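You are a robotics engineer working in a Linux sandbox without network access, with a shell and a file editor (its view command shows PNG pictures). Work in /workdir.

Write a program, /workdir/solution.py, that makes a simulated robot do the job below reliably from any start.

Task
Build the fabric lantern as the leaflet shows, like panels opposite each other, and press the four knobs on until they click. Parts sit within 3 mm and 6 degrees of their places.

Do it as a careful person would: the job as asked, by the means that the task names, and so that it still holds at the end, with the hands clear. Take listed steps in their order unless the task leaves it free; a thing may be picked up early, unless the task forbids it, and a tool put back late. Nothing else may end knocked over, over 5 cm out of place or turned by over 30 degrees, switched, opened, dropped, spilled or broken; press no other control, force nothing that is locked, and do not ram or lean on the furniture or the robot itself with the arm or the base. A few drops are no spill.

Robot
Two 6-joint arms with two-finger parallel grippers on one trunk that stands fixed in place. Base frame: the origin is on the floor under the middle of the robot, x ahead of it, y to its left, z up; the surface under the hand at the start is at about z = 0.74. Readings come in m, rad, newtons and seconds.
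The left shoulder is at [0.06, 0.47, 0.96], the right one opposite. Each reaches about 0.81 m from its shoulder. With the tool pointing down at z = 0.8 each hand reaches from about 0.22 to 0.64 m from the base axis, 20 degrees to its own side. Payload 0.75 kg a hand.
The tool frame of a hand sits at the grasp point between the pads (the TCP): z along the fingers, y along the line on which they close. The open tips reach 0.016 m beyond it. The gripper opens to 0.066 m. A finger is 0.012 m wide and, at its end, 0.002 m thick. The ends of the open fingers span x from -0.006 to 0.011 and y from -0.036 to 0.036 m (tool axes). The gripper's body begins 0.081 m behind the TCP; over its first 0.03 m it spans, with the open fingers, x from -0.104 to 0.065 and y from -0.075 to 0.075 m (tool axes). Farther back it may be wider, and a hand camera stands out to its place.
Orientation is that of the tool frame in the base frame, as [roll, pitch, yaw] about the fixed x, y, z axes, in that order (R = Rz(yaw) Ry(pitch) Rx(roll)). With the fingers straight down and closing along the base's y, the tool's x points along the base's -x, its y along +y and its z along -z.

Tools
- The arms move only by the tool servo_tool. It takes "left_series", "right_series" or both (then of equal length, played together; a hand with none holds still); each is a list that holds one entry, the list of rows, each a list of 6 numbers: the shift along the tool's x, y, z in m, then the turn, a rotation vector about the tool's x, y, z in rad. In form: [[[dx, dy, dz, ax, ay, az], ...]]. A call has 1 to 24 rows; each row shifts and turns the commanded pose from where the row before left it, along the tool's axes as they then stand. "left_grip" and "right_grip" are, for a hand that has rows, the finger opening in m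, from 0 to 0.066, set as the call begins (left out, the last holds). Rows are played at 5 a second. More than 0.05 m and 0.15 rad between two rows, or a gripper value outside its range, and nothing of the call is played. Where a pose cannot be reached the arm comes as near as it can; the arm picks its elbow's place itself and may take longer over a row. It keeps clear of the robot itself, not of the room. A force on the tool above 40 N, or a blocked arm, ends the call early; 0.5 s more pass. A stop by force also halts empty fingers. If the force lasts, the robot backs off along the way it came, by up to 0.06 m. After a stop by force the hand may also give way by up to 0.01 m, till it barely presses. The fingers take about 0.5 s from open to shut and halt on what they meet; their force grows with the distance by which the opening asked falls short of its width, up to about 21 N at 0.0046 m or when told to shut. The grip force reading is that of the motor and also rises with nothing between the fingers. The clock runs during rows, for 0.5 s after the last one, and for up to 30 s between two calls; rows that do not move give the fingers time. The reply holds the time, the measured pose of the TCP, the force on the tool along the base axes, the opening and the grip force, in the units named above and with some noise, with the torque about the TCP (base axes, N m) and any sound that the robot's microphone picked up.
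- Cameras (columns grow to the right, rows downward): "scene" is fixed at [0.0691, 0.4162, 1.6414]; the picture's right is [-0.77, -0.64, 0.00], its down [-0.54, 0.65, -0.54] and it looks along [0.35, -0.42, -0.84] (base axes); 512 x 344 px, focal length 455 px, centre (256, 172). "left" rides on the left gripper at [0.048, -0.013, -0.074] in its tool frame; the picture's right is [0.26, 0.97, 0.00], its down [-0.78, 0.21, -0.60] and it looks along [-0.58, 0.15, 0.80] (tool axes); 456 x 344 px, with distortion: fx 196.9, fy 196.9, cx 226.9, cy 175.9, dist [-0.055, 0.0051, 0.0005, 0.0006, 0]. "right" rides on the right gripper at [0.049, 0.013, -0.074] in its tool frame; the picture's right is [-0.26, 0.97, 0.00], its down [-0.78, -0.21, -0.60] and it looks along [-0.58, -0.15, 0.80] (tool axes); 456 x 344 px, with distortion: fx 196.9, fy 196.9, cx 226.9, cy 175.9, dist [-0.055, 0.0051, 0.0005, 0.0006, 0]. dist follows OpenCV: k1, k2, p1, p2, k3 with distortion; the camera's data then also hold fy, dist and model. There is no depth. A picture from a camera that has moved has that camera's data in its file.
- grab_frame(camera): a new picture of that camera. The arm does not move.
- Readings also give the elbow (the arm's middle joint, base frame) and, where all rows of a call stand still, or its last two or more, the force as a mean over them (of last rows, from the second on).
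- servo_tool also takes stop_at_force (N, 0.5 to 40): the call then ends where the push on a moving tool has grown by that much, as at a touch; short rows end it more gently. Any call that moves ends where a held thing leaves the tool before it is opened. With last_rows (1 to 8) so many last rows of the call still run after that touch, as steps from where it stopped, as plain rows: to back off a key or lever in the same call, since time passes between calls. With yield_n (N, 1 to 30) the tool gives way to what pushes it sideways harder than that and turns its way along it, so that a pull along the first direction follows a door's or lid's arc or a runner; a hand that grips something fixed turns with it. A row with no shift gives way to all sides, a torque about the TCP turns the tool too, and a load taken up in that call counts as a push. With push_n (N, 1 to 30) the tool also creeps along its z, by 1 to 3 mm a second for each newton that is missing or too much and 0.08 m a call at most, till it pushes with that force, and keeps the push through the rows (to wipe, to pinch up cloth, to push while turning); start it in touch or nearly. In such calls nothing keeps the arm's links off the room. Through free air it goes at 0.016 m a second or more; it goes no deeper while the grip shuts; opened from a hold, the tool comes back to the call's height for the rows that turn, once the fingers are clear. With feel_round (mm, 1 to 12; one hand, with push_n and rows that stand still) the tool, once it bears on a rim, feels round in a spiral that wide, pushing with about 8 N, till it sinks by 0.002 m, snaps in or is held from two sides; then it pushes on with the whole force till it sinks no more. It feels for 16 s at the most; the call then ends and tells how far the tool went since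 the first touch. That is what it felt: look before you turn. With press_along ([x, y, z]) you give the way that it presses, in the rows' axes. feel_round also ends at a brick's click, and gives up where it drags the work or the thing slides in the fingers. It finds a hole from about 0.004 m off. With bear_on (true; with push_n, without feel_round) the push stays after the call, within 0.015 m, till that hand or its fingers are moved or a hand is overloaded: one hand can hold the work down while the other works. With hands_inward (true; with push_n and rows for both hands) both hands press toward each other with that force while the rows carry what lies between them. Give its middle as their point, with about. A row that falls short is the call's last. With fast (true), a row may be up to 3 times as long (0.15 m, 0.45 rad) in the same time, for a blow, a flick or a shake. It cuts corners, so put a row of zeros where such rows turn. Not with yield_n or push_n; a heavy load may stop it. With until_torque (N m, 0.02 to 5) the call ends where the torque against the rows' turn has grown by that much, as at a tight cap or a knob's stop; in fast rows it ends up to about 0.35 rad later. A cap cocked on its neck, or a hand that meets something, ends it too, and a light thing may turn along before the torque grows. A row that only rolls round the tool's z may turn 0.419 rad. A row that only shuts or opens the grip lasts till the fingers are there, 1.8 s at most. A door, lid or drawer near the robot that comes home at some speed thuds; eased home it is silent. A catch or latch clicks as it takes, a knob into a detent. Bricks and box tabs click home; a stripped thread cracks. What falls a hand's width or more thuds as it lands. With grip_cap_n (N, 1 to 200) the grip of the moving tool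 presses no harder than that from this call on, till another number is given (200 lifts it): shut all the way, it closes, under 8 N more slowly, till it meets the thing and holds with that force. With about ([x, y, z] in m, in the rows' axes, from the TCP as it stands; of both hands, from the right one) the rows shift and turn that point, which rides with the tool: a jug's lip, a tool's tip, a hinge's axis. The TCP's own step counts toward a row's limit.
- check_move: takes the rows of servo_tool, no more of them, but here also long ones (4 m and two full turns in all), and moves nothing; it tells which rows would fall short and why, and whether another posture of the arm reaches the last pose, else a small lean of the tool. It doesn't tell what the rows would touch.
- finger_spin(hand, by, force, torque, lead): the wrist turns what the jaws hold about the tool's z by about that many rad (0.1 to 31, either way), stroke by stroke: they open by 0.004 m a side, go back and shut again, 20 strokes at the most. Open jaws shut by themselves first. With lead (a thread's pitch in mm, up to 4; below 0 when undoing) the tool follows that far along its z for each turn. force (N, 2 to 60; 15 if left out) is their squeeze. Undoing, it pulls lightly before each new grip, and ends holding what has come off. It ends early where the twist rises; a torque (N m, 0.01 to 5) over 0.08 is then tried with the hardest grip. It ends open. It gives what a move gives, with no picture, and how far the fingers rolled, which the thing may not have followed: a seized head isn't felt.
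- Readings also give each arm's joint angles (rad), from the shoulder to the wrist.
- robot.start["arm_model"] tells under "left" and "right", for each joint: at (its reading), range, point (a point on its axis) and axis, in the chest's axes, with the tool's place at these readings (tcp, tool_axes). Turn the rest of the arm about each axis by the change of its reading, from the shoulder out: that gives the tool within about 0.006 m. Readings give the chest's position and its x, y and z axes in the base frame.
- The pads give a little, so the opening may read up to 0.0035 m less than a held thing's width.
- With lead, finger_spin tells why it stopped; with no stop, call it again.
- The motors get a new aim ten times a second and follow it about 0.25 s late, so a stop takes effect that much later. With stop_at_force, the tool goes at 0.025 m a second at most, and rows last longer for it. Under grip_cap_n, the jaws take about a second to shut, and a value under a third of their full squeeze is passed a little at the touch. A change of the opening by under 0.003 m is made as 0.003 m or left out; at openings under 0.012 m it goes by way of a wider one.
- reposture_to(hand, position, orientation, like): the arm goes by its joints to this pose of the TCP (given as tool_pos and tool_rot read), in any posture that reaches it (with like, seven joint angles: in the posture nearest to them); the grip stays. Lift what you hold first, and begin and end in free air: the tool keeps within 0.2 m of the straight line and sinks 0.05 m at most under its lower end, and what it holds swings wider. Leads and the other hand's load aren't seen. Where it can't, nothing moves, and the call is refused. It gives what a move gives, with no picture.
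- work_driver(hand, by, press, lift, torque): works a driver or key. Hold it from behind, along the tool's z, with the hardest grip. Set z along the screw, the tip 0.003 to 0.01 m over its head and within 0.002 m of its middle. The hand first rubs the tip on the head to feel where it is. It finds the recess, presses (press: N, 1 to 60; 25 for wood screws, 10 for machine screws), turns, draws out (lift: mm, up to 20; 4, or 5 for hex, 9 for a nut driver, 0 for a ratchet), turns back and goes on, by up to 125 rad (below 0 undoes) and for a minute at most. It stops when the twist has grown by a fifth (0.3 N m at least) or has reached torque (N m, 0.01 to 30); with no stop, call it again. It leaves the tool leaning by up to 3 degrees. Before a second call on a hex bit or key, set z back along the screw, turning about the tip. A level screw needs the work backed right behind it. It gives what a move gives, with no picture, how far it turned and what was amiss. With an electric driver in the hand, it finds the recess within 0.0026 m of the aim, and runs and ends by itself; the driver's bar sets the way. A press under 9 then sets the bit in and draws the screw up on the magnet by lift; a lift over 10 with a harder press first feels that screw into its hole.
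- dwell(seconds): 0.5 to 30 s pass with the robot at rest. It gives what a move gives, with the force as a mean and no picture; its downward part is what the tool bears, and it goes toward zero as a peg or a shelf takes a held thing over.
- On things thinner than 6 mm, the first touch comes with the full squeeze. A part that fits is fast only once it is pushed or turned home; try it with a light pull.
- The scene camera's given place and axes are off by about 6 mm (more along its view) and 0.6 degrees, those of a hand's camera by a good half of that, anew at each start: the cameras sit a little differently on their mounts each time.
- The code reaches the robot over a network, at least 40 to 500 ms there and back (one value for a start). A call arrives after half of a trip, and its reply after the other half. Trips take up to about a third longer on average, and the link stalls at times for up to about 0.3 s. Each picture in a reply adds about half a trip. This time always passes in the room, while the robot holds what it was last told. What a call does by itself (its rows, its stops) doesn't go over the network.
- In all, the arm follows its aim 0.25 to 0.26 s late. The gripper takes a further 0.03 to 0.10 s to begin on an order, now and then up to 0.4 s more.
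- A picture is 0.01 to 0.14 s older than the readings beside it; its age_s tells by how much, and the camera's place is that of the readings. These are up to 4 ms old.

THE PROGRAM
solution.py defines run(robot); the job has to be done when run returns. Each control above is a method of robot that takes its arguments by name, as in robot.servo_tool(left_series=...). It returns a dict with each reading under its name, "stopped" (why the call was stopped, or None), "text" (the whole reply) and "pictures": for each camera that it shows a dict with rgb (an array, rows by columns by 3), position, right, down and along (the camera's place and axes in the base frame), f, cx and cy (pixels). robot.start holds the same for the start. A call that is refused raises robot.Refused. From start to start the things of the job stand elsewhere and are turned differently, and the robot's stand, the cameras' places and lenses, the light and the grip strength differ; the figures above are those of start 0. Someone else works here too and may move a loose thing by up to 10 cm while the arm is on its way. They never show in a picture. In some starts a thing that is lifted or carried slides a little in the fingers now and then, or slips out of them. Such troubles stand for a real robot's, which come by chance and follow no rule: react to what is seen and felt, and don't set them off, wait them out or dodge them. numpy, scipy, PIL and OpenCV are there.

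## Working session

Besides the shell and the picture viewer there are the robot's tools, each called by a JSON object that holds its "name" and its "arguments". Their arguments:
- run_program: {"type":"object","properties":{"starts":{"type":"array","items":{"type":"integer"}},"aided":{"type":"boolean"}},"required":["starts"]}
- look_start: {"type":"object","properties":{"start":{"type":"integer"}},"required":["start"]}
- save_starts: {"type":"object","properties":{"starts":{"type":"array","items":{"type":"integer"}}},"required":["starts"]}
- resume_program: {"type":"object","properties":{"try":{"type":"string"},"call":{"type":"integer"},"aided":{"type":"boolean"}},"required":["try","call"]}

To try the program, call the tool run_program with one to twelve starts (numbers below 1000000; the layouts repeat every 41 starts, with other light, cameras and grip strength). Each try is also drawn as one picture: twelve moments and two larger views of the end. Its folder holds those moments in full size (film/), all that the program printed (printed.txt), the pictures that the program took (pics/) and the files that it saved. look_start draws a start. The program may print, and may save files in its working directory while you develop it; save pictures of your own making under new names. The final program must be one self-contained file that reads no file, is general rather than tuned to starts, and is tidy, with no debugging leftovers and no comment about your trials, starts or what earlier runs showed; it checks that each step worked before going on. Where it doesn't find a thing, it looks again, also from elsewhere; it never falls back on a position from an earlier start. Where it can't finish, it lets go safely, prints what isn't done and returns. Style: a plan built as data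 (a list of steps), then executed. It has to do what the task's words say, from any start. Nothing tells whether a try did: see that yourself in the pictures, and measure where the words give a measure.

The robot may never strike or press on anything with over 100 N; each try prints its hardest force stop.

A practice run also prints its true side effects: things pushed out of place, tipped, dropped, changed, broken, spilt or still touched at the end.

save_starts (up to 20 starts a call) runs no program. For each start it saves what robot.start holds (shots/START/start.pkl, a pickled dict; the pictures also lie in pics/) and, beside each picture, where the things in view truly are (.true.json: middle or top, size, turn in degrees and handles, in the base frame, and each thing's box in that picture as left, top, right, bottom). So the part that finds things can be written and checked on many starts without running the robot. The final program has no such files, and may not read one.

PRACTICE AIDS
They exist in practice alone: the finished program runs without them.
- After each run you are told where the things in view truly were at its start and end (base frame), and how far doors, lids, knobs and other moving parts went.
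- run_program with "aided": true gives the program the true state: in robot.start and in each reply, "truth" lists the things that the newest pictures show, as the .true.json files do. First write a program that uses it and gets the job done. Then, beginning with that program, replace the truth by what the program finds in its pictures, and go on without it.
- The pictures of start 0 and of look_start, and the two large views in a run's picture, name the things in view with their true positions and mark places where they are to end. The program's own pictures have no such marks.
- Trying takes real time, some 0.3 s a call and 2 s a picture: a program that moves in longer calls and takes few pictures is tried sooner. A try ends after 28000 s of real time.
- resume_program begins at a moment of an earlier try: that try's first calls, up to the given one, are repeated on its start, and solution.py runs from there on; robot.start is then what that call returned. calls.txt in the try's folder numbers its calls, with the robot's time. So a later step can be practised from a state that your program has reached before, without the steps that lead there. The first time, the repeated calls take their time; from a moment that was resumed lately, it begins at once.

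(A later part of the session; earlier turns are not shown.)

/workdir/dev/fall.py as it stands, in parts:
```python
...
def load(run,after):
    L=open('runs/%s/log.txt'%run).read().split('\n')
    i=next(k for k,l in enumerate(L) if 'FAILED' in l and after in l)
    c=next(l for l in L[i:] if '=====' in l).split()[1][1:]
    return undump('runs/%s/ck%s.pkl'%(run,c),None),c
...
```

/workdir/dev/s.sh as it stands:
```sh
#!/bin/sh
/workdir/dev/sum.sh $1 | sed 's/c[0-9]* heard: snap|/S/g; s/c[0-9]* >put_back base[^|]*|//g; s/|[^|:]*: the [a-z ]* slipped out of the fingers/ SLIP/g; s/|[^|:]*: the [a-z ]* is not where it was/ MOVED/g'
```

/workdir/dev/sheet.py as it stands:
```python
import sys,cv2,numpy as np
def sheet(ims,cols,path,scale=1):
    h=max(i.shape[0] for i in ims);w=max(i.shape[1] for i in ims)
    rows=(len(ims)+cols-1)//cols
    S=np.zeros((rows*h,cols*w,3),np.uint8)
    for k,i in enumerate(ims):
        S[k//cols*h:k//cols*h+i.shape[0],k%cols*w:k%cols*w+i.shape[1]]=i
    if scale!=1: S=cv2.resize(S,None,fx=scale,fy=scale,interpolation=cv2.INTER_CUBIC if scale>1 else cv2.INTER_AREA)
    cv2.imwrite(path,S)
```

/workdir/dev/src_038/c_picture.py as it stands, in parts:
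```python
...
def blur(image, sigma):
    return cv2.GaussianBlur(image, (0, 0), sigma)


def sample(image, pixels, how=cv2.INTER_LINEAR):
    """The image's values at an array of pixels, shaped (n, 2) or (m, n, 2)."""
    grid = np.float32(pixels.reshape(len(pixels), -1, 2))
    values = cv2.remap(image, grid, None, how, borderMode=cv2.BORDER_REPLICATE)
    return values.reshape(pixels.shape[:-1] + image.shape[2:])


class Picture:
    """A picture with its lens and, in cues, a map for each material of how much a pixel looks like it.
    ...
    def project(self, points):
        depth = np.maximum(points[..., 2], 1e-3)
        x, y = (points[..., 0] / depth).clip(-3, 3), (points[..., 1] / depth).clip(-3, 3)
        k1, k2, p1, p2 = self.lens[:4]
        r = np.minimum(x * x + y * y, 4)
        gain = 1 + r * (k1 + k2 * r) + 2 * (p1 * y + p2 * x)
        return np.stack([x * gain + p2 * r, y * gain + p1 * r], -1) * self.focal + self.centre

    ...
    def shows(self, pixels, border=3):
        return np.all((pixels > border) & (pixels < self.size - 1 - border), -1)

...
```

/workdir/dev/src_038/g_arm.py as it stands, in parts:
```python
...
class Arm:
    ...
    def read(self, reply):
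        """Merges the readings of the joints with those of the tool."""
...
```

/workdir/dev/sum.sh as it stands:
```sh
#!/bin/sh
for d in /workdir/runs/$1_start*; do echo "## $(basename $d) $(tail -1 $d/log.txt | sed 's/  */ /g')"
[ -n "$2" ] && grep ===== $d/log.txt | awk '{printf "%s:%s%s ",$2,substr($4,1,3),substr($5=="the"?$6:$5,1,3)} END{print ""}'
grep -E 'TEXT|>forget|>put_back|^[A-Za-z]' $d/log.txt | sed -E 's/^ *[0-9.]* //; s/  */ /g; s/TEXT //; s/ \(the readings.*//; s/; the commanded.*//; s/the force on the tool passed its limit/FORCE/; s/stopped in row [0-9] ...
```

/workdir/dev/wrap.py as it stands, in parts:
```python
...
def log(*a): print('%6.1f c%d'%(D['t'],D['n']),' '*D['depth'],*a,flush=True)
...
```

{"name": "run_program", "arguments": {"starts": [190,191,192,195,197,198,199,200,201,202,203,204]}}

```text
start 190: the program ran to its end; ended at 1292 s after 591 calls; force stops 0; side effects: none; picture: runs/038_start190/film.png
truly, at the start (base frame, m): lantern base middle [0.396, 0.037, 0.752], turned -175.0 degrees; brass candle cup middle [0.387, -0.508, 0.75], turned 109.0 degrees; battery candle middle [0.567, -0.08, 0.769], turned 66.0 degrees; grooved post middle [0.632, 0.191, 0.835], turned 177.0 degrees; red lantern panel middle [0.404, -0.178, 0.815], turned -1.0 degrees; grooved post middle [0.629, 0.139, 0.835], turned 87.0 degrees; cream lantern panel middle [0.403, -0.22, 0.815], turned -1.0 degrees; grooved post middle [0.626, 0.087, 0.835], turned 87.0 degrees; red lantern panel middle [0.402, -0.268, 0.815], turned -1.0 degrees; grooved post middle [0.623, 0.035, 0.835], turned 177.0 degrees; cream lantern panel middle [0.401, -0.322, 0.815], turned -1.0 degrees; lantern top frame middle [0.43, 0.304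, 0.768], turned -36.0 degrees; red knob middle [0.544, 0.128, 0.749], turned -92.0 degrees; red knob middle [0.564, -0.134, 0.749], turned -52.0 degrees; red knob middle [0.372, 0.147, 0.749], turned 156.0 degrees; red knob middle [0.424, -0.079, 0.749], turned 136.0 degrees
truly, at the end (base frame, m): lantern base middle [0.334, -0.058, 0.752], turned -153.0 degrees; grooved post middle [0.401, -0.079, 0.835], turned 118.0 degrees; red lantern panel middle [0.311, -0.014, 0.833], turned 28.0 degrees; grooved post middle [0.266, -0.037, 0.835], turned -62.0 degrees; cream lantern panel middle [0.378, -0.035, 0.833], turned -63.0 degrees; grooved post middle [0.313, -0.125, 0.835], turned 27.0 degrees; red lantern panel middle [0.357, -0.102, 0.833], turned 27.0 degrees; grooved post middle [0.355, 0.009, 0.835], turned -152.0 degrees; cream lantern panel middle [0.29, -0.081, 0.833], turned 117.0 degrees; lantern top frame middle [0.334, -0.058, 0.932], turned -152.0 degrees; red knob middle [0.355, 0.009, 0.923], turned -121.0 degrees; red knob middle [0.313, -0.125, 0.923], turned -13.0 degrees; red knob middle [0.266, -0.037, 0.923], turned 139.0 degrees; red knob middle [0.401, -0.079, 0.923], turned -104.0 degrees; panel block middle [0.403, -0.247, 0.752], turned -91.0 degrees

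start 191: the program ran to its end; ended at 912 s after 526 calls; force stops 0; side effects: none; picture: runs/038_start191/film.png
truly, at the start (base frame, m): lantern base middle [0.577, -0.068, 0.752], turned -91.0 degrees; brass candle cup middle [0.354, -0.375, 0.75], turned 93.0 degrees; battery candle middle [0.521, -0.21, 0.769], turned -170.0 degrees; grooved post middle [0.562, 0.241, 0.835], turned 171.0 degrees; red lantern panel middle [0.583, -0.28, 0.815], turned -2.0 degrees; grooved post middle [0.553, 0.19, 0.835], turned 81.0 degrees; cream lantern panel middle [0.581, -0.322, 0.815], turned -2.0 degrees; grooved post middle [0.545, 0.138, 0.835], turned 81.0 degrees; red lantern panel middle [0.579, -0.37, 0.815], turned -2.0 degrees; grooved post middle [0.536, 0.087, 0.835], turned 171.0 degrees; cream lantern panel middle [0.577, -0.424, 0.815], turned -2.0 degrees; lantern top frame middle [0.396, 0.177, 0.768], turned 65.0 degrees; red knob middle [0.384, -0.121, 0.749], turned 76.0 degrees; red knob middle [0.406, 0.013, 0.749], turned 121.0 degrees; red knob middle [0.418, 0.332, 0.749], turned -125.0 degrees; red knob middle [0.43, -0.195, 0.749], turned 83.0 degrees
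truly, at the end (base frame, m): lantern base middle [0.346, -0.076, 0.752], turned -63.0 degrees; grooved post middle [0.368, -0.009, 0.835], turned -153.0 degrees; red lantern panel middle [0.323, -0.031, 0.833], turned 27.0 degrees; grooved post middle [0.279, -0.054, 0.835], turned -63.0 degrees; cream lantern panel middle [0.391, -0.053, 0.833], turned 117.0 degrees; grooved post middle [0.324, -0.143, 0.835], turned 26.0 degrees; red lantern panel middle [0.368, -0.12, 0.833], turned 27.0 degrees; grooved post middle [0.413, -0.098, 0.835], turned 117.0 degrees; cream lantern panel middle [0.302, -0.098, 0.833], turned 117.0 degrees; lantern top frame middle [0.346, -0.076, 0.932], turned -154.0 degrees; red knob middle [0.324, -0.143, 0.923], turned 112.0 degrees; red knob middle [0.413, -0.098, 0.923], turned 170.0 degrees; red knob middle [0.368, -0.009, 0.923], turned -164.0 degrees; red knob middle [0.279, -0.054, 0.923], turned -150.0 degrees; panel block middle [0.58, -0.349, 0.752], turned -92.0 degrees

start 192: the program ran to its end; ended at 945 s after 559 calls; force stops 0; side effects: none; picture: runs/038_start192/film.png
truly, at the start (base frame, m): lantern base middle [0.414, -0.072, 0.752], turned -111.0 degrees; brass candle cup middle [0.254, -0.099, 0.75], turned -9.0 degrees; battery candle middle [0.26, -0.191, 0.769], turned 113.0 degrees; grooved post middle [0.512, 0.275, 0.835], turned 174.0 degrees; red lantern panel middle [0.487, -0.29, 0.815], turned -10.0 degrees; grooved post middle [0.506, 0.224, 0.835], turned 84.0 degrees; cream lantern panel middle [0.48, -0.331, 0.815], turned -10.0 degrees; grooved post middle [0.501, 0.172, 0.835], turned 84.0 degrees; red lantern panel middle [0.471, -0.378, 0.815],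 turned -10.0 degrees; grooved post middle [0.495, 0.12, 0.835], turned 174.0 degrees; cream lantern panel middle [0.462, -0.432, 0.815], turned -10.0 degrees; lantern top frame middle [0.34, 0.2, 0.768], turned -90.0 degrees; red knob middle [0.299, 0.071, 0.749], turned -137.0 degrees; red knob middle [0.259, 0.004, 0.749], turned 165.0 degrees; red knob middle [0.254, 0.315, 0.749], turned 123.0 degrees; red knob middle [0.563, -0.131, 0.749], turned -67.0 degrees
truly, at the end (base frame, m): lantern base middle [0.283, -0.067, 0.752], turned -159.0 degrees; brass candle cup middle [0.283, -0.067, 0.767], turned 45.0 degrees; battery candle middle [0.284, -0.067, 0.79], turned -155.0 degrees; grooved post middle [0.218, -0.039, 0.836], turned -69.0 degrees; cream lantern panel middle [0.33, -0.049, 0.833], turned 111.0 degrees; grooved post middle [0.255, -0.132, 0.835], turned 21.0 degrees; red lantern panel middle [0.302, -0.114, 0.833], turned 21.0 degrees; grooved post middle [0.348, -0.095, 0.836], turned 111.0 degrees; cream lantern panel middle [0.236, -0.085, 0.833], turned 111.0 degrees; lantern top frame middle [0.283, -0.067, 0.932], turned 22.0 degrees; red knob middle [0.348, -0.095, 0.923], turned -161.0 degrees; red knob middle [0.255, -0.132, 0.923], turned -92.0 degrees; red knob middle [0.219, -0.039, 0.923], turned -65.0 degrees; red knob middle [0.312, -0.002, 0.923], turned -8.0 degrees; panel block middle [0.475, -0.358, 0.752], turned -100.0 degrees

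start 195: the program ran to its end; ended at 1126 s after 583 calls; force stops 0; side effects: none; picture: runs/038_start195/film.png
truly, at the start (base frame, m): lantern base middle [0.476, -0.125, 0.752], turned 145.0 degrees; brass candle cup middle [0.324, 0.039, 0.75], turned 19.0 degrees; battery candle middle [0.233, -0.291, 0.769], turned 1.0 degrees; grooved post middle [0.497, 0.274, 0.835], turned -162.0 degrees; red lantern panel middle [0.418, -0.311, 0.815], turned -24.0 degrees; grooved post middle [0.513, 0.225, 0.835], turned 108.0 degrees; cream lantern panel middle [0.401, -0.349, 0.815], turned -24.0 degrees; grooved post middle [0.529, 0.175, 0.835], turned 108.0 degrees; red lantern panel middle [0.381, -0.393, 0.815], turned -24.0 degrees; grooved post middle [0.544, 0.126, 0.835], turned -162.0 degrees; cream lantern panel middle [0.359, -0.442, 0.815], turned -24.0 degrees; lantern top frame middle [0.358, 0.206, 0.768], turned -167.0 degrees; red knob middle [0.474, 0.059, 0.749], turned -9.0 degrees; red knob middle [0.216, 0.001, 0.749], turned 91.0 degrees; red knob middle [0.247, 0.158, 0.749], turned 74.0 degrees; red knob middle [0.31, -0.045, 0.749], turned 100.0 degrees
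truly, at the end (base frame, m): lantern base middle [0.283, -0.069, 0.752], turned 112.0 degrees; brass candle cup middle [0.283, -0.069, 0.767], turned -39.0 degrees; battery candle middle [0.283, -0.069, 0.79], turned -126.0 degrees; red lantern panel middle [0.266, -0.022, 0.833], turned 22.0 degrees; grooved post middle [0.312, -0.004, 0.835], turned -158.0 degrees; cream lantern panel middle [0.331, -0.051, 0.833], turned 111.0 degrees; grooved post middle [0.255, -0.134, 0.835], turned 21.0 degrees; red lantern panel middle [0.302, -0.116, 0.833], turned 21.0 degrees; grooved post middle [0.348, -0.097, 0.836], turned 111.0 degrees; cream lantern panel middle [0.237, -0.087, 0.833], turned 111.0 degrees; lantern top frame middle [0.284, -0.068, 0.932], turned 21.0 degrees; red knob middle [0.312, -0.004, 0.923], turned -16.0 degrees; red knob middle [0.255, -0.134, 0.923], turned -141.0 degrees; red knob middle [0.219, -0.041, 0.923], turned -116.0 degrees; panel block middle [0.39, -0.374, 0.752], turned -114.0 degrees

start 197: the program ran to its end; ended at 1294 s after 695 calls; force stops 0; side effects: none; picture: runs/038_start197/film.png
truly, at the start (base frame, m): lantern base middle [0.563, 0.012, 0.752], turned -92.0 degrees; brass candle cup middle [0.387, -0.104, 0.75], turned 3.0 degrees; battery candle middle [0.35, 0.077, 0.769], turned 31.0 degrees; grooved post middle [0.637, 0.399, 0.835], turned -180.0 degrees; red lantern panel middle [0.53, -0.152, 0.815], turned 13.0 degrees; grooved post middle [0.637, 0.347, 0.835], turned 90.0 degrees; cream lantern panel middle [0.54, -0.192, 0.815], turned 13.0 degrees; grooved post middle [0.637, 0.295, 0.835], turned 90.0 degrees; red lantern panel middle [0.551, -0.239, 0.815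], turned 13.0 degrees; grooved post middle [0.638, 0.243, 0.835], turned -180.0 degrees; cream lantern panel middle [0.563, -0.292, 0.815], turned 13.0 degrees; lantern top frame middle [0.416, 0.293, 0.768], turned 177.0 degrees; red knob middle [0.431, -0.038, 0.749], turned -116.0 degrees; red knob middle [0.319, -0.05, 0.749], turned -58.0 degrees; red knob middle [0.577, 0.184, 0.749], turned -80.0 degrees; red knob middle [0.421, 0.03, 0.749], turned 168.0 degrees
truly, at the end (base frame, m): lantern base middle [0.356, -0.066, 0.752], turned -60.0 degrees; grooved post middle [0.374, 0.003, 0.836], turned -150.0 degrees; red lantern panel middle [0.331, -0.022, 0.833], turned 29.0 degrees; grooved post middle [0.337, -0.134, 0.836], turned 30.0 degrees; cream lantern panel middle [0.399, -0.041, 0.833], turned 120.0 degrees; grooved post middle [0.287, -0.047, 0.835], turned -60.0 degrees; red lantern panel middle [0.38, -0.109, 0.833], turned 30.0 degrees; grooved post middle [0.424, -0.085, 0.835], turned 119.0 degrees; cream lantern panel middle [0.312, -0.091, 0.833], turned 120.0 degrees; lantern top frame middle [0.356, -0.065, 0.932], turned 29.0 degrees; red knob middle [0.337, -0.134, 0.923], turned -113.0 degrees; red knob middle [0.287, -0.047, 0.923], turned 13.0 degrees; red knob middle [0.374, 0.003, 0.923], turned -108.0 degrees; red knob middle [0.424, -0.085, 0.923], turned -111.0 degrees

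start 198: the program ran to its end; ended at 1236 s after 564 calls; force stops 0; side effects: none; picture: runs/038_start198/film.png
truly, at the start (base frame, m): lantern base middle [0.365, 0.016, 0.752], turned -100.0 degrees; brass candle cup middle [0.253, -0.147, 0.75], turned 124.0 degrees; battery candle middle [0.225, 0.006, 0.769], turned -164.0 degrees; grooved post middle [0.501, 0.257, 0.835], turned -178.0 degrees; red lantern panel middle [0.446, -0.271, 0.815], turned -3.0 degrees; grooved post middle [0.502, 0.205, 0.835], turned 92.0 degrees; cream lantern panel middle [0.444, -0.312, 0.815], turned -3.0 degrees; grooved post middle [0.504, 0.153, 0.835], turned 92.0 degrees; red lantern panel middle [0.442, -0.36, 0.815], turned -3.0 degrees; grooved post middle [0.505, 0.101, 0.835], turned -178.0 degrees; cream lantern panel middle [0.439, -0.415, 0.815], turned -3.0 degrees; lantern top frame middle [0.275, 0.32, 0.768], turned -91.0 degrees; red knob middle [0.237, -0.051, 0.749], turned 114.0 degrees; red knob middle [0.423, -0.111, 0.749], turned -98.0 degrees; red knob middle [0.29, 0.158, 0.749], turned 176.0 degrees; red knob middle [0.478, 0.008, 0.749], turned -51.0 degrees
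truly, at the end (base frame, m): lantern base middle [0.296, -0.063, 0.752], turned -67.0 degrees; grooved post middle [0.322, 0.003, 0.835], turned -157.0 degrees; red lantern panel middle [0.276, -0.017, 0.833], turned 23.0 degrees; grooved post middle [0.23, -0.036, 0.835], turned -67.0 degrees; cream lantern panel middle [0.341, -0.044, 0.833], turned 113.0 degrees; grooved post middle [0.269, -0.129, 0.835], turned 23.0 degrees; red lantern panel middle [0.315, -0.109, 0.833], turned 23.0 degrees; grooved post middle [0.361, -0.09, 0.835], turned 112.0 degrees; cream lantern panel middle [0.249, -0.082, 0.833], turned 113.0 degrees; lantern top frame middle [0.296, -0.063, 0.932], turned 23.0 degrees; red knob middle [0.269, -0.129, 0.923], turned -6.0 degrees; red knob middle [0.361, -0.09, 0.923], turned -31.0 degrees; red knob middle [0.322, 0.003, 0.923], turned -137.0 degrees; red knob middle [0.23, -0.036, 0.923], turned -4.0 degrees; panel block middle [0.443, -0.34, 0.752], turned -93.0 degrees

start 199: the program ran to its end; ended at 997 s after 570 calls; force stops 0; side effects: none; picture: runs/038_start199/film.png
truly, at the start (base frame, m): lantern base middle [0.472, -0.106, 0.752], turned 125.0 degrees; brass candle cup middle [0.309, -0.306, 0.75], turned -169.0 degrees; battery candle middle [0.223, -0.191, 0.769], turned 61.0 degrees; grooved post middle [0.485, 0.269, 0.835], turned -179.0 degrees; red lantern panel middle [0.483, -0.27, 0.815], turned 11.0 degrees; grooved post middle [0.486, 0.217, 0.835], turned 91.0 degrees; cream lantern panel middle [0.491, -0.311, 0.815], turned 11.0 degrees; grooved post middle [0.487, 0.165, 0.835], turned 91.0 degrees; red lantern panel middle [0.5, -0.358, 0.815], turned 11.0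 degrees; grooved post middle [0.487, 0.113, 0.835], turned -179.0 degrees; cream lantern panel middle [0.51, -0.412, 0.815], turned 11.0 degrees; lantern top frame middle [0.313, 0.137, 0.768], turned 89.0 degrees; red knob middle [0.337, -0.014, 0.749], turned -94.0 degrees; red knob middle [0.495, 0.044, 0.749], turned 22.0 degrees; red knob middle [0.322, -0.152, 0.749], turned 119.0 degrees; red knob middle [0.55, 0.175, 0.749], turned -132.0 degrees
truly, at the end (base frame, m): lantern base middle [0.286, -0.073, 0.752], turned 111.0 degrees; grooved post middle [0.35, -0.102, 0.836], turned 111.0 degrees; red lantern panel middle [0.267, -0.027, 0.833], turned 21.0 degrees; grooved post middle [0.257, -0.138, 0.835], turned 21.0 degrees; cream lantern panel middle [0.333, -0.056, 0.833], turned 111.0 degrees; grooved post middle [0.221, -0.045, 0.836], turned -69.0 degrees; red lantern panel middle [0.304, -0.12, 0.833], turned 21.0 degrees; grooved post middle [0.314, -0.009, 0.835], turned -159.0 degrees; cream lantern panel middle [0.239, -0.092, 0.833], turned 111.0 degrees; lantern top frame middle [0.286, -0.073, 0.932], turned -159.0 degrees; red knob middle [0.257, -0.138, 0.923], turned -69.0 degrees; red knob middle [0.221, -0.045, 0.923], turned -8.0 degrees; red knob middle [0.35, -0.102, 0.923], turned -170.0 degrees; red knob middle [0.314, -0.009, 0.923], turned 172.0 degrees; panel block middle [0.496, -0.338, 0.752], turned -79.0 degrees

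start 200: the program ran to its end; ended at 1122 s after 592 calls; force stops 0; side effects: none; picture: runs/038_start200/film.png
truly, at the start (base frame, m): lantern base middle [0.447, -0.033, 0.752], turned 174.0 degrees; brass candle cup middle [0.248, -0.187, 0.75], turned 150.0 degrees; battery candle middle [0.453, 0.101, 0.769], turned 151.0 degrees; grooved post middle [0.549, 0.351, 0.835], turned 156.0 degrees; red lantern panel middle [0.45, -0.25, 0.815], turned 8.0 degrees; grooved post middle [0.528, 0.303, 0.835], turned 66.0 degrees; cream lantern panel middle [0.456, -0.291, 0.815], turned 8.0 degrees; grooved post middle [0.507, 0.256, 0.835], turned 66.0 degrees; red lantern panel middle [0.462, -0.339, 0.815], turned 8.0 degrees; grooved post middle [0.486, 0.208, 0.835], turned 156.0 degrees; cream lantern panel middle [0.47, -0.393, 0.815], turned 8.0 degrees; lantern top frame middle [0.309, 0.285, 0.768], turned -179.0 degrees; red knob middle [0.301, 0.093, 0.749], turned -34.0 degrees; red knob middle [0.386, -0.157, 0.749], turned -152.0 degrees; red knob middle [0.342, 0.154, 0.749], turned -75.0 degrees; red knob middle [0.274, 0.039, 0.749], turned -158.0 degrees
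truly, at the end (base frame, m): lantern base middle [0.403, -0.088, 0.752], turned -149.0 degrees; grooved post middle [0.42, -0.02, 0.835], turned -149.0 degrees; red lantern panel middle [0.377, -0.046, 0.833], turned 31.0 degrees; grooved post middle [0.471, -0.105, 0.835], turned 120.0 degrees; cream lantern panel middle [0.456, -0.291, 0.815], turned 8.0 degrees; grooved post middle [0.334, -0.071, 0.835], turned -59.0 degrees; red lantern panel middle [0.428, -0.131, 0.833], turned 31.0 degrees; grooved post middle [0.386, -0.157, 0.835], turned 31.0 degrees; cream lantern panel middle [0.36, -0.114, 0.833], turned 121.0 degrees; lantern top frame middle [0.309, 0.285, 0.768], turned -179.0 degrees; red knob middle [0.301, 0.093, 0.749], turned -34.0 degrees; red knob middle [0.42, -0.559, 0.749], turned 107.0 degrees; red knob middle [0.342, 0.154, 0.749], turned -75.0 degrees; red knob middle [0.274, 0.039, 0.749], turned -158.0 degrees; panel block middle [0.46, -0.318, 0.752], turned -82.0 degrees; post block middle [0.516, 0.28, 0.752], turned -114.0 degrees

start 201: the program ran to its end; ended at 1021 s after 584 calls; force stops 0; side effects: none; picture: runs/038_start201/film.png
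truly, at the start (base frame, m): lantern base middle [0.487, -0.084, 0.752], turned 71.0 degrees; brass candle cup middle [0.318, -0.176, 0.75], turned 20.0 degrees; battery candle middle [0.242, -0.154, 0.769], turned -52.0 degrees; grooved post middle [0.513, 0.281, 0.835], turned 151.0 degrees; red lantern panel middle [0.44, -0.29, 0.815], turned 29.0 degrees; grooved post middle [0.487, 0.235, 0.835], turned 61.0 degrees; cream lantern panel middle [0.461, -0.326, 0.815], turned 29.0 degrees; grooved post middle [0.462, 0.19, 0.835], turned 61.0 degrees; red lantern panel middle [0.484, -0.368, 0.815], turned 29.0 degrees; grooved post middle [0.437, 0.145, 0.835], turned 151.0 degrees; cream lantern panel middle [0.51, -0.416, 0.815], turned 29.0 degrees; lantern top frame middle [0.303, 0.317, 0.768], turned -100.0 degrees; red knob middle [0.326, -0.022, 0.749], turned -103.0 degrees; red knob middle [0.287, 0.205, 0.749], turned -117.0 degrees; red knob middle [0.307, -0.08, 0.749], turned 48.0 degrees; red knob middle [0.54, 0.054, 0.749], turned 115.0 degrees
truly, at the end (base frame, m): lantern base middle [0.279, -0.065, 0.752], turned 112.0 degrees; grooved post middle [0.344, -0.093, 0.835], turned 113.0 degrees; red lantern panel middle [0.26, -0.019, 0.833], turned 22.0 degrees; grooved post middle [0.251, -0.13, 0.836], turned 22.0 degrees; cream lantern panel middle [0.233, -0.084, 0.833], turned 112.0 degrees; grooved post middle [0.214, -0.037, 0.835], turned -68.0 degrees; red lantern panel middle [0.297, -0.111, 0.833], turned 22.0 degrees; grooved post middle [0.306, 0.0, 0.835], turned -158.0 degrees; cream lantern panel middle [0.325, -0.046, 0.833], turned 112.0 degrees; lantern top frame middle [0.279, -0.065, 0.932], turned 22.0 degrees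; red knob middle [0.251, -0.13, 0.923], turned -73.0 degrees; red knob middle [0.306, 0.0, 0.923], turned -92.0 degrees; red knob middle [0.214, -0.037, 0.923], turned 90.0 degrees; panel block middle [0.474, -0.35, 0.752], turned -61.0 degrees; post block middle [0.474, 0.213, 0.752], turned -119.0 degrees

start 202: the program ran to its end; ended at 1243 s after 692 calls; force stops 0; side effects: none; picture: runs/038_start202/film.png
truly, at the start (base frame, m): lantern base middle [0.561, -0.032, 0.752], turned 150.0 degrees; brass candle cup middle [0.335, 0.023, 0.75], turned -128.0 degrees; battery candle middle [0.458, 0.1, 0.769], turned 64.0 degrees; grooved post middle [0.682, 0.29, 0.835], turned 140.0 degrees; red lantern panel middle [0.582, -0.3, 0.815], turned -6.0 degrees; grooved post middle [0.649, 0.25, 0.835], turned 50.0 degrees; cream lantern panel middle [0.577, -0.342, 0.815], turned -6.0 degrees; grooved post middle [0.616, 0.21, 0.835], turned 50.0 degrees; red lantern panel middle [0.572, -0.39, 0.815], turned -6.0 degrees; grooved post middle [0.583, 0.17, 0.835], turned 140.0 degrees; cream lantern panel middle [0.567, -0.444, 0.815], turned -6.0 degrees; lantern top frame middle [0.396, 0.236, 0.768], turned 46.0 degrees; red knob middle [0.53, -0.184, 0.749], turned 62.0 degrees; red knob middle [0.439, -0.162, 0.749], turned 68.0 degrees; red knob middle [0.336, -0.159, 0.749], turned 174.0 degrees; red knob middle [0.391, -0.106, 0.749], turned -153.0 degrees
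truly, at the end (base frame, m): lantern base middle [0.346, -0.076, 0.752], turned 118.0 degrees; grooved post middle [0.413, -0.097, 0.835], turned 118.0 degrees; red lantern panel middle [0.322, -0.032, 0.833], turned 28.0 degrees; grooved post middle [0.325, -0.144, 0.835], turned 28.0 degrees; cream lantern panel middle [0.389, -0.053, 0.833], turned 118.0 degrees; grooved post middle [0.278, -0.055, 0.835], turned -62.0 degrees; red lantern panel middle [0.369, -0.121, 0.833], turned 28.0 degrees; grooved post middle [0.366, -0.009, 0.835], turned -152.0 degrees; cream lantern panel middle [0.301, -0.1, 0.833], turned 118.0 degrees; lantern top frame middle [0.345, -0.076, 0.932], turned -153.0 degrees; red knob middle [0.413, -0.097, 0.923], turned 123.0 degrees; red knob middle [0.366, -0.009, 0.923], turned 64.0 degrees; red knob middle [0.278, -0.055, 0.923], turned -111.0 degrees; red knob middle [0.325, -0.144, 0.923], turned -101.0 degrees; panel block middle [0.574, -0.369, 0.752], turned -96.0 degrees

start 203: the program ran to its end; ended at 1057 s after 591 calls; force stops 0; side effects: none; picture: runs/038_start203/film.png
truly, at the start (base frame, m): lantern base middle [0.461, -0.066, 0.752], turned -95.0 degrees; brass candle cup middle [0.59, -0.104, 0.75], turned -9.0 degrees; battery candle middle [0.33, -0.056, 0.769], turned -107.0 degrees; grooved post middle [0.544, 0.279, 0.835], turned -175.0 degrees; red lantern panel middle [0.514, -0.311, 0.815], turned 14.0 degrees; grooved post middle [0.549, 0.227, 0.835], turned 95.0 degrees; cream lantern panel middle [0.525, -0.352, 0.815], turned 14.0 degrees; grooved post middle [0.553, 0.175, 0.835], turned 95.0 degrees; red lantern panel middle [0.537, -0.398, 0.815],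 turned 14.0 degrees; grooved post middle [0.558, 0.123, 0.835], turned -175.0 degrees; cream lantern panel middle [0.55, -0.451, 0.815], turned 14.0 degrees; lantern top frame middle [0.406, 0.133, 0.768], turned 168.0 degrees; red knob middle [0.274, 0.089, 0.749], turned 112.0 degrees; red knob middle [0.361, -0.242, 0.749], turned 69.0 degrees; red knob middle [0.338, -0.161, 0.749], turned 61.0 degrees; red knob middle [0.445, -0.215, 0.749], turned -142.0 degrees
truly, at the end (base frame, m): lantern base middle [0.298, -0.073, 0.752], turned -68.0 degrees; brass candle cup middle [0.298, -0.073, 0.767], turned 46.0 degrees; battery candle middle [0.298, -0.073, 0.79], turned -138.0 degrees; red lantern panel middle [0.279, -0.027, 0.833], turned 21.0 degrees; grooved post middle [0.233, -0.045, 0.835], turned -68.0 degrees; cream lantern panel middle [0.345, -0.055, 0.833], turned 111.0 degrees; grooved post middle [0.27, -0.138, 0.835], turned 22.0 degrees; red lantern panel middle [0.316, -0.12, 0.833], turned 22.0 degrees; grooved post middle [0.363, -0.101, 0.835], turned 112.0 degrees; cream lantern panel middle [0.252, -0.092, 0.833], turned 112.0 degrees; lantern top frame middle [0.298, -0.073, 0.932], turned 22.0 degrees; red knob middle [0.233, -0.045, 0.923], turned -97.0 degrees; red knob middle [0.27, -0.138, 0.923], turned 109.0 degrees; red knob middle [0.363, -0.101, 0.923], turned -89.0 degrees; panel block middle [0.531, -0.378, 0.752], turned -76.0 degrees

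start 204: the program ran to its end; ended at 893 s after 519 calls; force stops 0; side effects: none; picture: runs/038_start204/film.png
truly, at the start (base frame, m): lantern base middle [0.418, -0.08, 0.752], turned 152.0 degrees; brass candle cup middle [0.244, -0.095, 0.75], turned 158.0 degrees; battery candle middle [0.278, -0.212, 0.769], turned -73.0 degrees; grooved post middle [0.551, 0.302, 0.835], turned 162.0 degrees; red lantern panel middle [0.509, -0.276, 0.815], turned -31.0 degrees; grooved post middle [0.535, 0.253, 0.835], turned 72.0 degrees; cream lantern panel middle [0.487, -0.311, 0.815], turned -31.0 degrees; grooved post middle [0.518, 0.204, 0.835], turned 72.0 degrees; red lantern panel middle [0.462, -0.352, 0.815], turned -31.0 degrees; grooved post middle [0.502, 0.154, 0.835], turned 162.0 degrees; cream lantern panel middle [0.434, -0.399, 0.815], turned -31.0 degrees; lantern top frame middle [0.318, 0.278, 0.768], turned 12.0 degrees; red knob middle [0.344, -0.205, 0.749], turned 50.0 degrees; red knob middle [0.423, 0.165, 0.749], turned 144.0 degrees; red knob middle [0.553, 0.016, 0.749], turned 98.0 degrees; red knob middle [0.278, -0.301, 0.749], turned 166.0 degrees
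truly, at the end (base frame, m): lantern base middle [0.288, -0.071, 0.752], turned 112.0 degrees; grooved post middle [0.353, -0.099, 0.835], turned 112.0 degrees; red lantern panel middle [0.269, -0.025, 0.833], turned 22.0 degrees; grooved post middle [0.26, -0.136, 0.836], turned 22.0 degrees; cream lantern panel middle [0.334, -0.053, 0.833], turned 112.0 degrees; grooved post middle [0.223, -0.043, 0.835], turned -68.0 degrees; red lantern panel middle [0.306, -0.117, 0.833], turned 22.0 degrees; grooved post middle [0.316, -0.006, 0.836], turned -159.0 degrees; lantern top frame middle [0.288, -0.071, 0.932], turned -158.0 degrees; red knob middle [0.26, -0.136, 0.923], turned -177.0 degrees; red knob middle [0.315, -0.007, 0.923], turned 123.0 degrees; red knob middle [0.223, -0.043, 0.923], turned 73.0 degrees; red knob middle [0.353, -0.099, 0.923], turned -109.0 degrees; panel block middle [0.473, -0.335, 0.752], turned -121.0 degrees
```

```bash
cd /workdir && dev/s.sh 038; grep -c "heard: snap" runs/038*/log.txt | tr '\n' ' ' | sed 's/runs.038_start//g; s/.log.txt//g'
```

```text
## 038_start190 1291.4 c591 real 1552 cpu 114
c65 >forget knob[424. -75. 749.] MOVED|SSSSThe lantern is built.|
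## 038_start191  911.9 c526 real 1243 cpu 96
SSSSThe lantern is built.|
## 038_start192  945.2 c559 real 1256 cpu 105
SSSSThe lantern is built.|
## 038_start195 1125.8 c583 real 1427 cpu 104
SSSSThe lantern is built.|
## 038_start197 1293.8 c695 real 1584 cpu 119
c55 >forget knob[427. -40. 749.] MOVED|c57 >forget knob[367. -12. 749.]|c137 (left hand): the held thing left the tool|c138 >forget base[489. -15. 759.] SLIP|SSSSThe lantern is built.|
## 038_start198 1235.3 c564 real 1464 cpu 118
SSSSThe lantern is built.|
## 038_start199  997.2 c570 real 1277 cpu 107
SSSSThe lantern is built.|
## 038_start200 1122.4 c592 real 1290 cpu 131
find all parts: no panel rack was found|lay the base between the arms: something lies where the knob was to go|c246 >put_back knob[ 295. -535. 778.]|c249 >put_back knob[ 419. -560. 778.]|c250 >put_back knob[ 421. -561. 790.]|set the cup into the base: the fingers missed the cup|c280 >forget cup[ 251. -189. 750.]|set the cup into the base: no cup was found|slide cream panel 2 into the grooves: there is no way to move the cream panel|Not done: slide cream panel 2 into the grooves|
## 038_start201 1020.5 c584 real 1326 cpu 113
SSSSThe lantern is built.|
## 038_start202 1242.9 c692 real 1537 cpu 130
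c47 >forget cup[335. 28. 750.] MOVED|SSSSThe lantern is built.|
## 038_start203 1056.8 c591 real 1335 cpu 106
c99 >forget candle[ 320. -309. 769.] MOVED|SSSSThe lantern is built.|
## 038_start204  892.6 c519 real 1174 cpu 99
c370 left hand out of reach, approached as far as the arm can: row 1 (row 1: the arm can't take that pose from|SSSSThe lantern is built.|
190:4 191:4 192:4 195:4 197:4 198:4 199:4 200:0 201:4 202:4 203:4 204:4 
```

```bash
cd /workdir && head -40 runs/038_start200/log.txt | grep -v " move " | cut -c1-150; grep -n FOUND runs/038_start200/log.txt | cut -c1-80; cat dev/ov.py; ls runs/038_start200/pics | head -12
```

```text
   0.0 c0  FOUND top frame[317. 284. 768.] tilt 0
   0.0 c0  FOUND post rack[525. 278. 752.] tilt 0
   0.0 c0  FOUND candle[459.  99. 769.] tilt 0
   0.0 c0  FOUND knob[281.  39. 749.] tilt 0
   0.0 c0  FOUND knob[307.  93. 749.] tilt 0
   0.0 c0  FOUND knob[ 392. -156.  749.] tilt 0
   0.0 c0  FOUND knob[348. 152. 749.] tilt 0
   0.0 c0  look l  
   0.0 c0  look r  top:94 kno:100 kno:100 kno:100 kno:100
   0.0 c0  >take_command left
   1.5 c1  >take_command right
   2.3 c2  ===== find all parts
   2.3 c2  >survey 
   2.3 c2   >scan 
   4.7 c4    look r  kno:100
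   4.7 c4   >scan 
   7.4 c6    look r  
   7.4 c6   >scan 
  10.0 c8    look l  pos:86 pos!:65 RK:92 pos:82 top:91 can:91 kno:100
  10.0 c8   >scan 
  13.5 c10    look r  
  13.5 c10   >scan 
  18.8 c12    look l  pos:63/62 RK:93 top:96 can:94 kno:100 kno:94 kno:100
  18.8 c12   >scan 
  25.1 c14    FOUND base[450. -34. 752.] tilt 0
  25.1 c14    look l  pos!:53/61 RK:99 pos:89 top:85 can:71/71 kno:100 kno:100 kno:100
  25.1 c14   >scan 
  28.7 c16    look r  
  28.7 c16   >scan 
  32.0 c18    look r  bas:92 kno:100
  32.0 c18   >scan 
1:   0.0 c0  FOUND top frame[317. 284. 768.] tilt 0
2:   0.0 c0  FOUND post rack[525. 278. 752.] tilt 0
3:   0.0 c0  FOUND candle[459.  99. 769.] tilt 0
4:   0.0 c0  FOUND knob[281.  39. 749.] tilt 0
5:   0.0 c0  FOUND knob[307.  93. 749.] tilt 0
6:   0.0 c0  FOUND knob[ 392. -156.  749.] tilt 0
7:   0.0 c0  FOUND knob[348. 152. 749.] tilt 0
31:  25.1 c14    FOUND base[450. -34. 752.] tilt 0
266: 338.3 c172    FOUND cup[ 252. -186.  750.] tilt 0
317: 399.3 c204    FOUND panel rack[ 463. -320.  752.] tilt 0
538: 692.8 c350    FOUND cup[ 312. -189.  750.] tilt 0
import sys,glob,cv2;sys.path.insert(0,'/workdir/dev')
from sheet import sheet
ims=[]
for a in sys.argv[1:]:
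    if 'start' in a: run=a;continue
    n,*c=a.split(':');im=cv2.imread(glob.glob(f'{run if run[0]==chr(47) else "/workdir/runs/"+run}/o{int(n):04d}*.jpg')[0])
    if c:
        x,y,r=map(int,c);im=cv2.resize(cv2.getRectSubPix(im,(2*r,2*r),(x,y)),(480,480),interpolation=cv2.INTER_CUBIC)
    cv2.putText(im,n,(5,20),0,.7,(0,0,255),2);ims.append(im)
big=ims[0].shape[1]>500
sheet(ims,min(len(ims),2 if big and len(ims)<5 else 3),'/workdir/v/a.png',(1 if len(ims)==1 else .8 if len(ims)<5 else .55) if big else 1)
000_left.json
000_left.png
000_right.json
000_right.png
000_scene.json
000_scene.png
004_right.json
004_right.png
007_right.json
007_right.png
009_left.json
009_left.png
```

```bash
cd /workdir && cat > /tmp/cue.py <<'EOF'
import glob,sys,json
for _f in sorted(glob.glob('/workdir/src/*.py')): exec(compile(open(_f).read(),_f,'exec'))
PAL=np.array([(0,200,0),(0,0,0),(40,70,130),(120,190,240),(0,0,255),(0,255,255),(255,255,255),(255,180,180)],'u1')
run=sys.argv[1];rows=[]
for h,idx in (('right',[0,1,2]),('left',[0])):
    fs=sorted(glob.glob(f'runs/{run}/pics/*_{h}.png'))
    for i in idx:
        d=json.load(open(fs[i][:-3]+'json'));im=cv2.imread(fs[i]);d['rgb']=im[...,::-1];d.setdefault('f',d.get('fx'))
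        p=Picture(d,(135,152,130));print(fs[i][-14:],p.table_colour)
        rows.append(np.vstack([im,PAL[p.cues[:8].argmax(0)]]))
cv2.imwrite('v/a.png',cv2.resize(np.hstack(rows),None,fx=.85,fy=.85,interpolation=cv2.INTER_AREA))
EOF
python /tmp/cue.py 038_start200
```

```text
/000_right.png (135, 152, 130)
/004_right.png (135, 152, 130)
/007_right.png (135, 152, 130)
s/000_left.png [160.5795  181.20746 156.14128]
```

View /workdir/v/a.png

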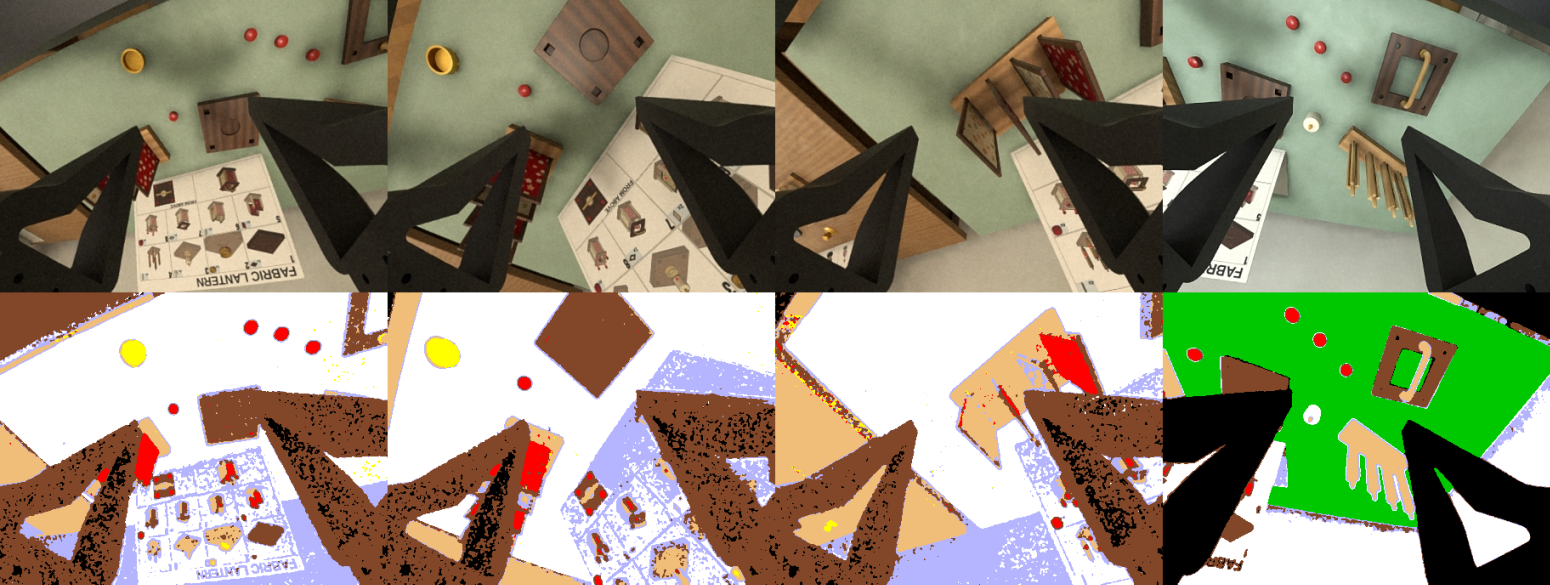

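{"name": "save_starts", "arguments": {"starts": [1001,1002,1003,1004,1005,1006,1007,1008,1009,1010,1011,1012,1013,1014,1015,1016,1017,1018,1019,1020]}}

```text
shots/1001: start.pkl, pics/000_scene.true.json, pics/000_right.true.json, pics/000_left.true.json
shots/1002: start.pkl, pics/000_scene.true.json, pics/000_right.true.json, pics/000_left.true.json
shots/1003: start.pkl, pics/000_scene.true.json, pics/000_right.true.json, pics/000_left.true.json
shots/1004: start.pkl, pics/000_scene.true.json, pics/000_right.true.json, pics/000_left.true.json
shots/1005: start.pkl, pics/000_scene.true.json, pics/000_right.true.json, pics/000_left.true.json
shots/1006: start.pkl, pics/000_scene.true.json, pics/000_right.true.json, pics/000_left.true.json
shots/1007: start.pkl, pics/000_scene.true.json, pics/000_right.true.json, pics/000_left.true.json
shots/1008: start.pkl, pics/000_scene.true.json, pics/000_right.true.json, pics/000_left.true.json
shots/1009: start.pkl, pics/000_scene.true.json, pics/000_right.true.json, pics/000_left.true.json
shots/1010: start.pkl, pics/000_scene.true.json, pics/000_right.true.json, pics/000_left.true.json
shots/1011: start.pkl, pics/000_scene.true.json, pics/000_right.true.json, pics/000_left.true.json
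shots/1012: start.pkl, pics/000_scene.true.json, pics/000_right.true.json, pics/000_left.true.json
shots/1013: start.pkl, pics/000_scene.true.json, pics/000_right.true.json, pics/000_left.true.json
shots/1014: start.pkl, pics/000_scene.true.json, pics/000_right.true.json, pics/000_left.true.json
shots/1015: start.pkl, pics/000_scene.true.json, pics/000_right.true.json, pics/000_left.true.json
shots/1016: start.pkl, pics/000_scene.true.json, pics/000_right.true.json, pics/000_left.true.json
shots/1017: start.pkl, pics/000_scene.true.json, pics/000_right.true.json, pics/000_left.true.json
shots/1018: start.pkl, pics/000_scene.true.json, pics/000_right.true.json, pics/000_left.true.json
shots/1019: start.pkl, pics/000_scene.true.json, pics/000_right.true.json, pics/000_left.true.json
shots/1020: start.pkl, pics/000_scene.true.json, pics/000_right.true.json, pics/000_left.true.json
```

```bash
cd /workdir && ls shots | tr '\n' ' '; ls runs | sed 's/.*start//' | sort -nu | wc -l; ls shots/1001 shots/1001/pics
```

```text
0 1 10 1001 1002 1003 1004 1005 1006 1007 1008 1009 1010 1011 1012 1013 1014 1015 1016 1017 1018 1019 1020 11 12 13 14 15 16 17 18 19 2 20 21 22 23 24 25 26 27 28 29 3 30 31 32 33 34 35 36 37 38 39 4 40 41 42 5 6 7 8 82 9 79
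shots/1001:
pics
start.pkl

shots/1001/pics:
000_left.json
000_left.png
000_left.true.json
000_right.json
000_right.png
000_right.true.json
000_scene.json
000_scene.png
000_scene.true.json
```

```bash
cd /workdir && cat > /tmp/cast.py <<'EOF'
import glob,sys,json,re
for _f in sorted(glob.glob('/workdir/src/[abc]*.py')): exec(compile(open(_f).read(),_f,'exec'))
np.set_printoptions(precision=3,suppress=True,linewidth=200)
S={}
for d in sorted(glob.glob('runs/0*_start*'))+glob.glob('shots/*'):
    n=int(re.findall(r'\d+',d)[-1])
    if glob.glob(d+'/pics/000_left.png') and n not in S: S[n]=d
R=[]
for n,d in S.items():
  for h in('left','right'):
    f=f'{d}/pics/000_{h}.png';j=json.load(open(f[:-3]+'json'));j['rgb']=cv2.imread(f)[...,::-1];j.setdefault('f',j.get('fx'))
    p=Picture(j,(135,152,130));c=blur(p.rgb,.5)+6
    ax=np.array([j['right'],j['down'],j['along']])
    pts=np.array([(x,y,.74) for x in np.linspace(.3,.55,20) for y in np.linspace(-.5,.4,60)])
    px=p.project((pts-j['position'])@ax.T);px=px[p.shows(px)];v=sample(c,px);v=v[v[:,1]>70];t=np.median(v,0)
    dark=np.median(c[c[...,1]<np.quantile(c[...,1],.2)],0)
    L=np.log(c);g=2*L[...,1]-L[...,0]-L[...,2]
    R.append([n,h=='left',*np.log([t[1]/t[0],t[1]/t[2]]),t[1],*np.log([dark[1]/dark[0],dark[1]/dark[2]]),dark[1],*np.log([p.table_colour[1]/p.table_colour[0],p.table_colour[1]/p.table_colour[2]])])
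R=np.array(R);print(len(R))
q=[0,.01,.05,.5,.95,.99,1]
for k,v in dict(gr=R[:,2],gb=R[:,3],g=R[:,4],dgr=R[:,5],dgb=R[:,6],dg=R[:,7],rel_gr=R[:,2]-R[:,5],rel_gb=R[:,3]-R[:,6],err_gr=R[:,8]-R[:,2],err_gb=R[:,9]-R[:,3],green=R[:,2]+R[:,3]).items(): print(k,np.quantile(v,q),v.std())
print(np.corrcoef(R[:,2],R[:,3])[0,1]);print(R[np.argsort(R[:,2])[:5]]);print(R[np.argsort(R[:,3])[:4]])
EOF
OMP_NUM_THREADS=1 python /tmp/cast.py
```

```text
204
gr [-0.041  0.001  0.027  0.077  0.122  0.156  0.174] 0.03167276584956177
gb [0.061 0.068 0.124 0.166 0.209 0.228 0.257] 0.02832388632446343
g [117.885 123.421 128.861 150.276 172.188 181.792 184.704] 13.450105112196185
dgr [-0.129 -0.112 -0.082 -0.024  0.035  0.081  0.099] 0.0381051468667162
dgb [0.022 0.034 0.088 0.142 0.188 0.2   0.256] 0.03266009313463625
dg [26.487 26.811 28.706 34.214 40.602 44.837 48.325] 3.763757832451748
rel_gr [-0.003  0.021  0.052  0.098  0.148  0.161  0.198] 0.029777339856256878
rel_gb [-0.039 -0.029 -0.011  0.025  0.067  0.077  0.103] 0.024275369053434692
err_gr [-0.009  0.001  0.006  0.031  0.068  0.108  0.122] 0.021341851917827007
err_gb [-0.089 -0.051 -0.032 -0.007  0.004  0.018  0.071] 0.014392418049203862
green [0.066 0.125 0.205 0.244 0.275 0.292 0.311] 0.027867010767663954
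-0.573426116580082
[[1009.       1.      -0.041    0.257  127.312   -0.061    0.196   32.739    0.055    0.214]
 [1015.       0.      -0.009    0.187  159.897   -0.08     0.159   36.118    0.062    0.158]
 [   1.       1.       0.001    0.065  138.411   -0.01     0.105   35.663    0.123    0.136]
 [  10.       0.       0.004    0.212  136.717   -0.093    0.2     29.052    0.051    0.202]
 [1005.       0.       0.006    0.199  172.153   -0.129    0.191   35.447    0.119    0.156]]
[[ 17.      1.      0.093   0.061 164.709  -0.009   0.022  38.801   0.118   0.074]
 [  1.      1.      0.001   0.065 138.411  -0.01    0.105  35.663   0.123   0.136]
 [  4.      0.      0.047   0.068 142.611  -0.075   0.022  31.51    0.079   0.066]
 [  1.      0.      0.049   0.074 150.126  -0.058   0.104  32.14    0.119   0.109]]
```

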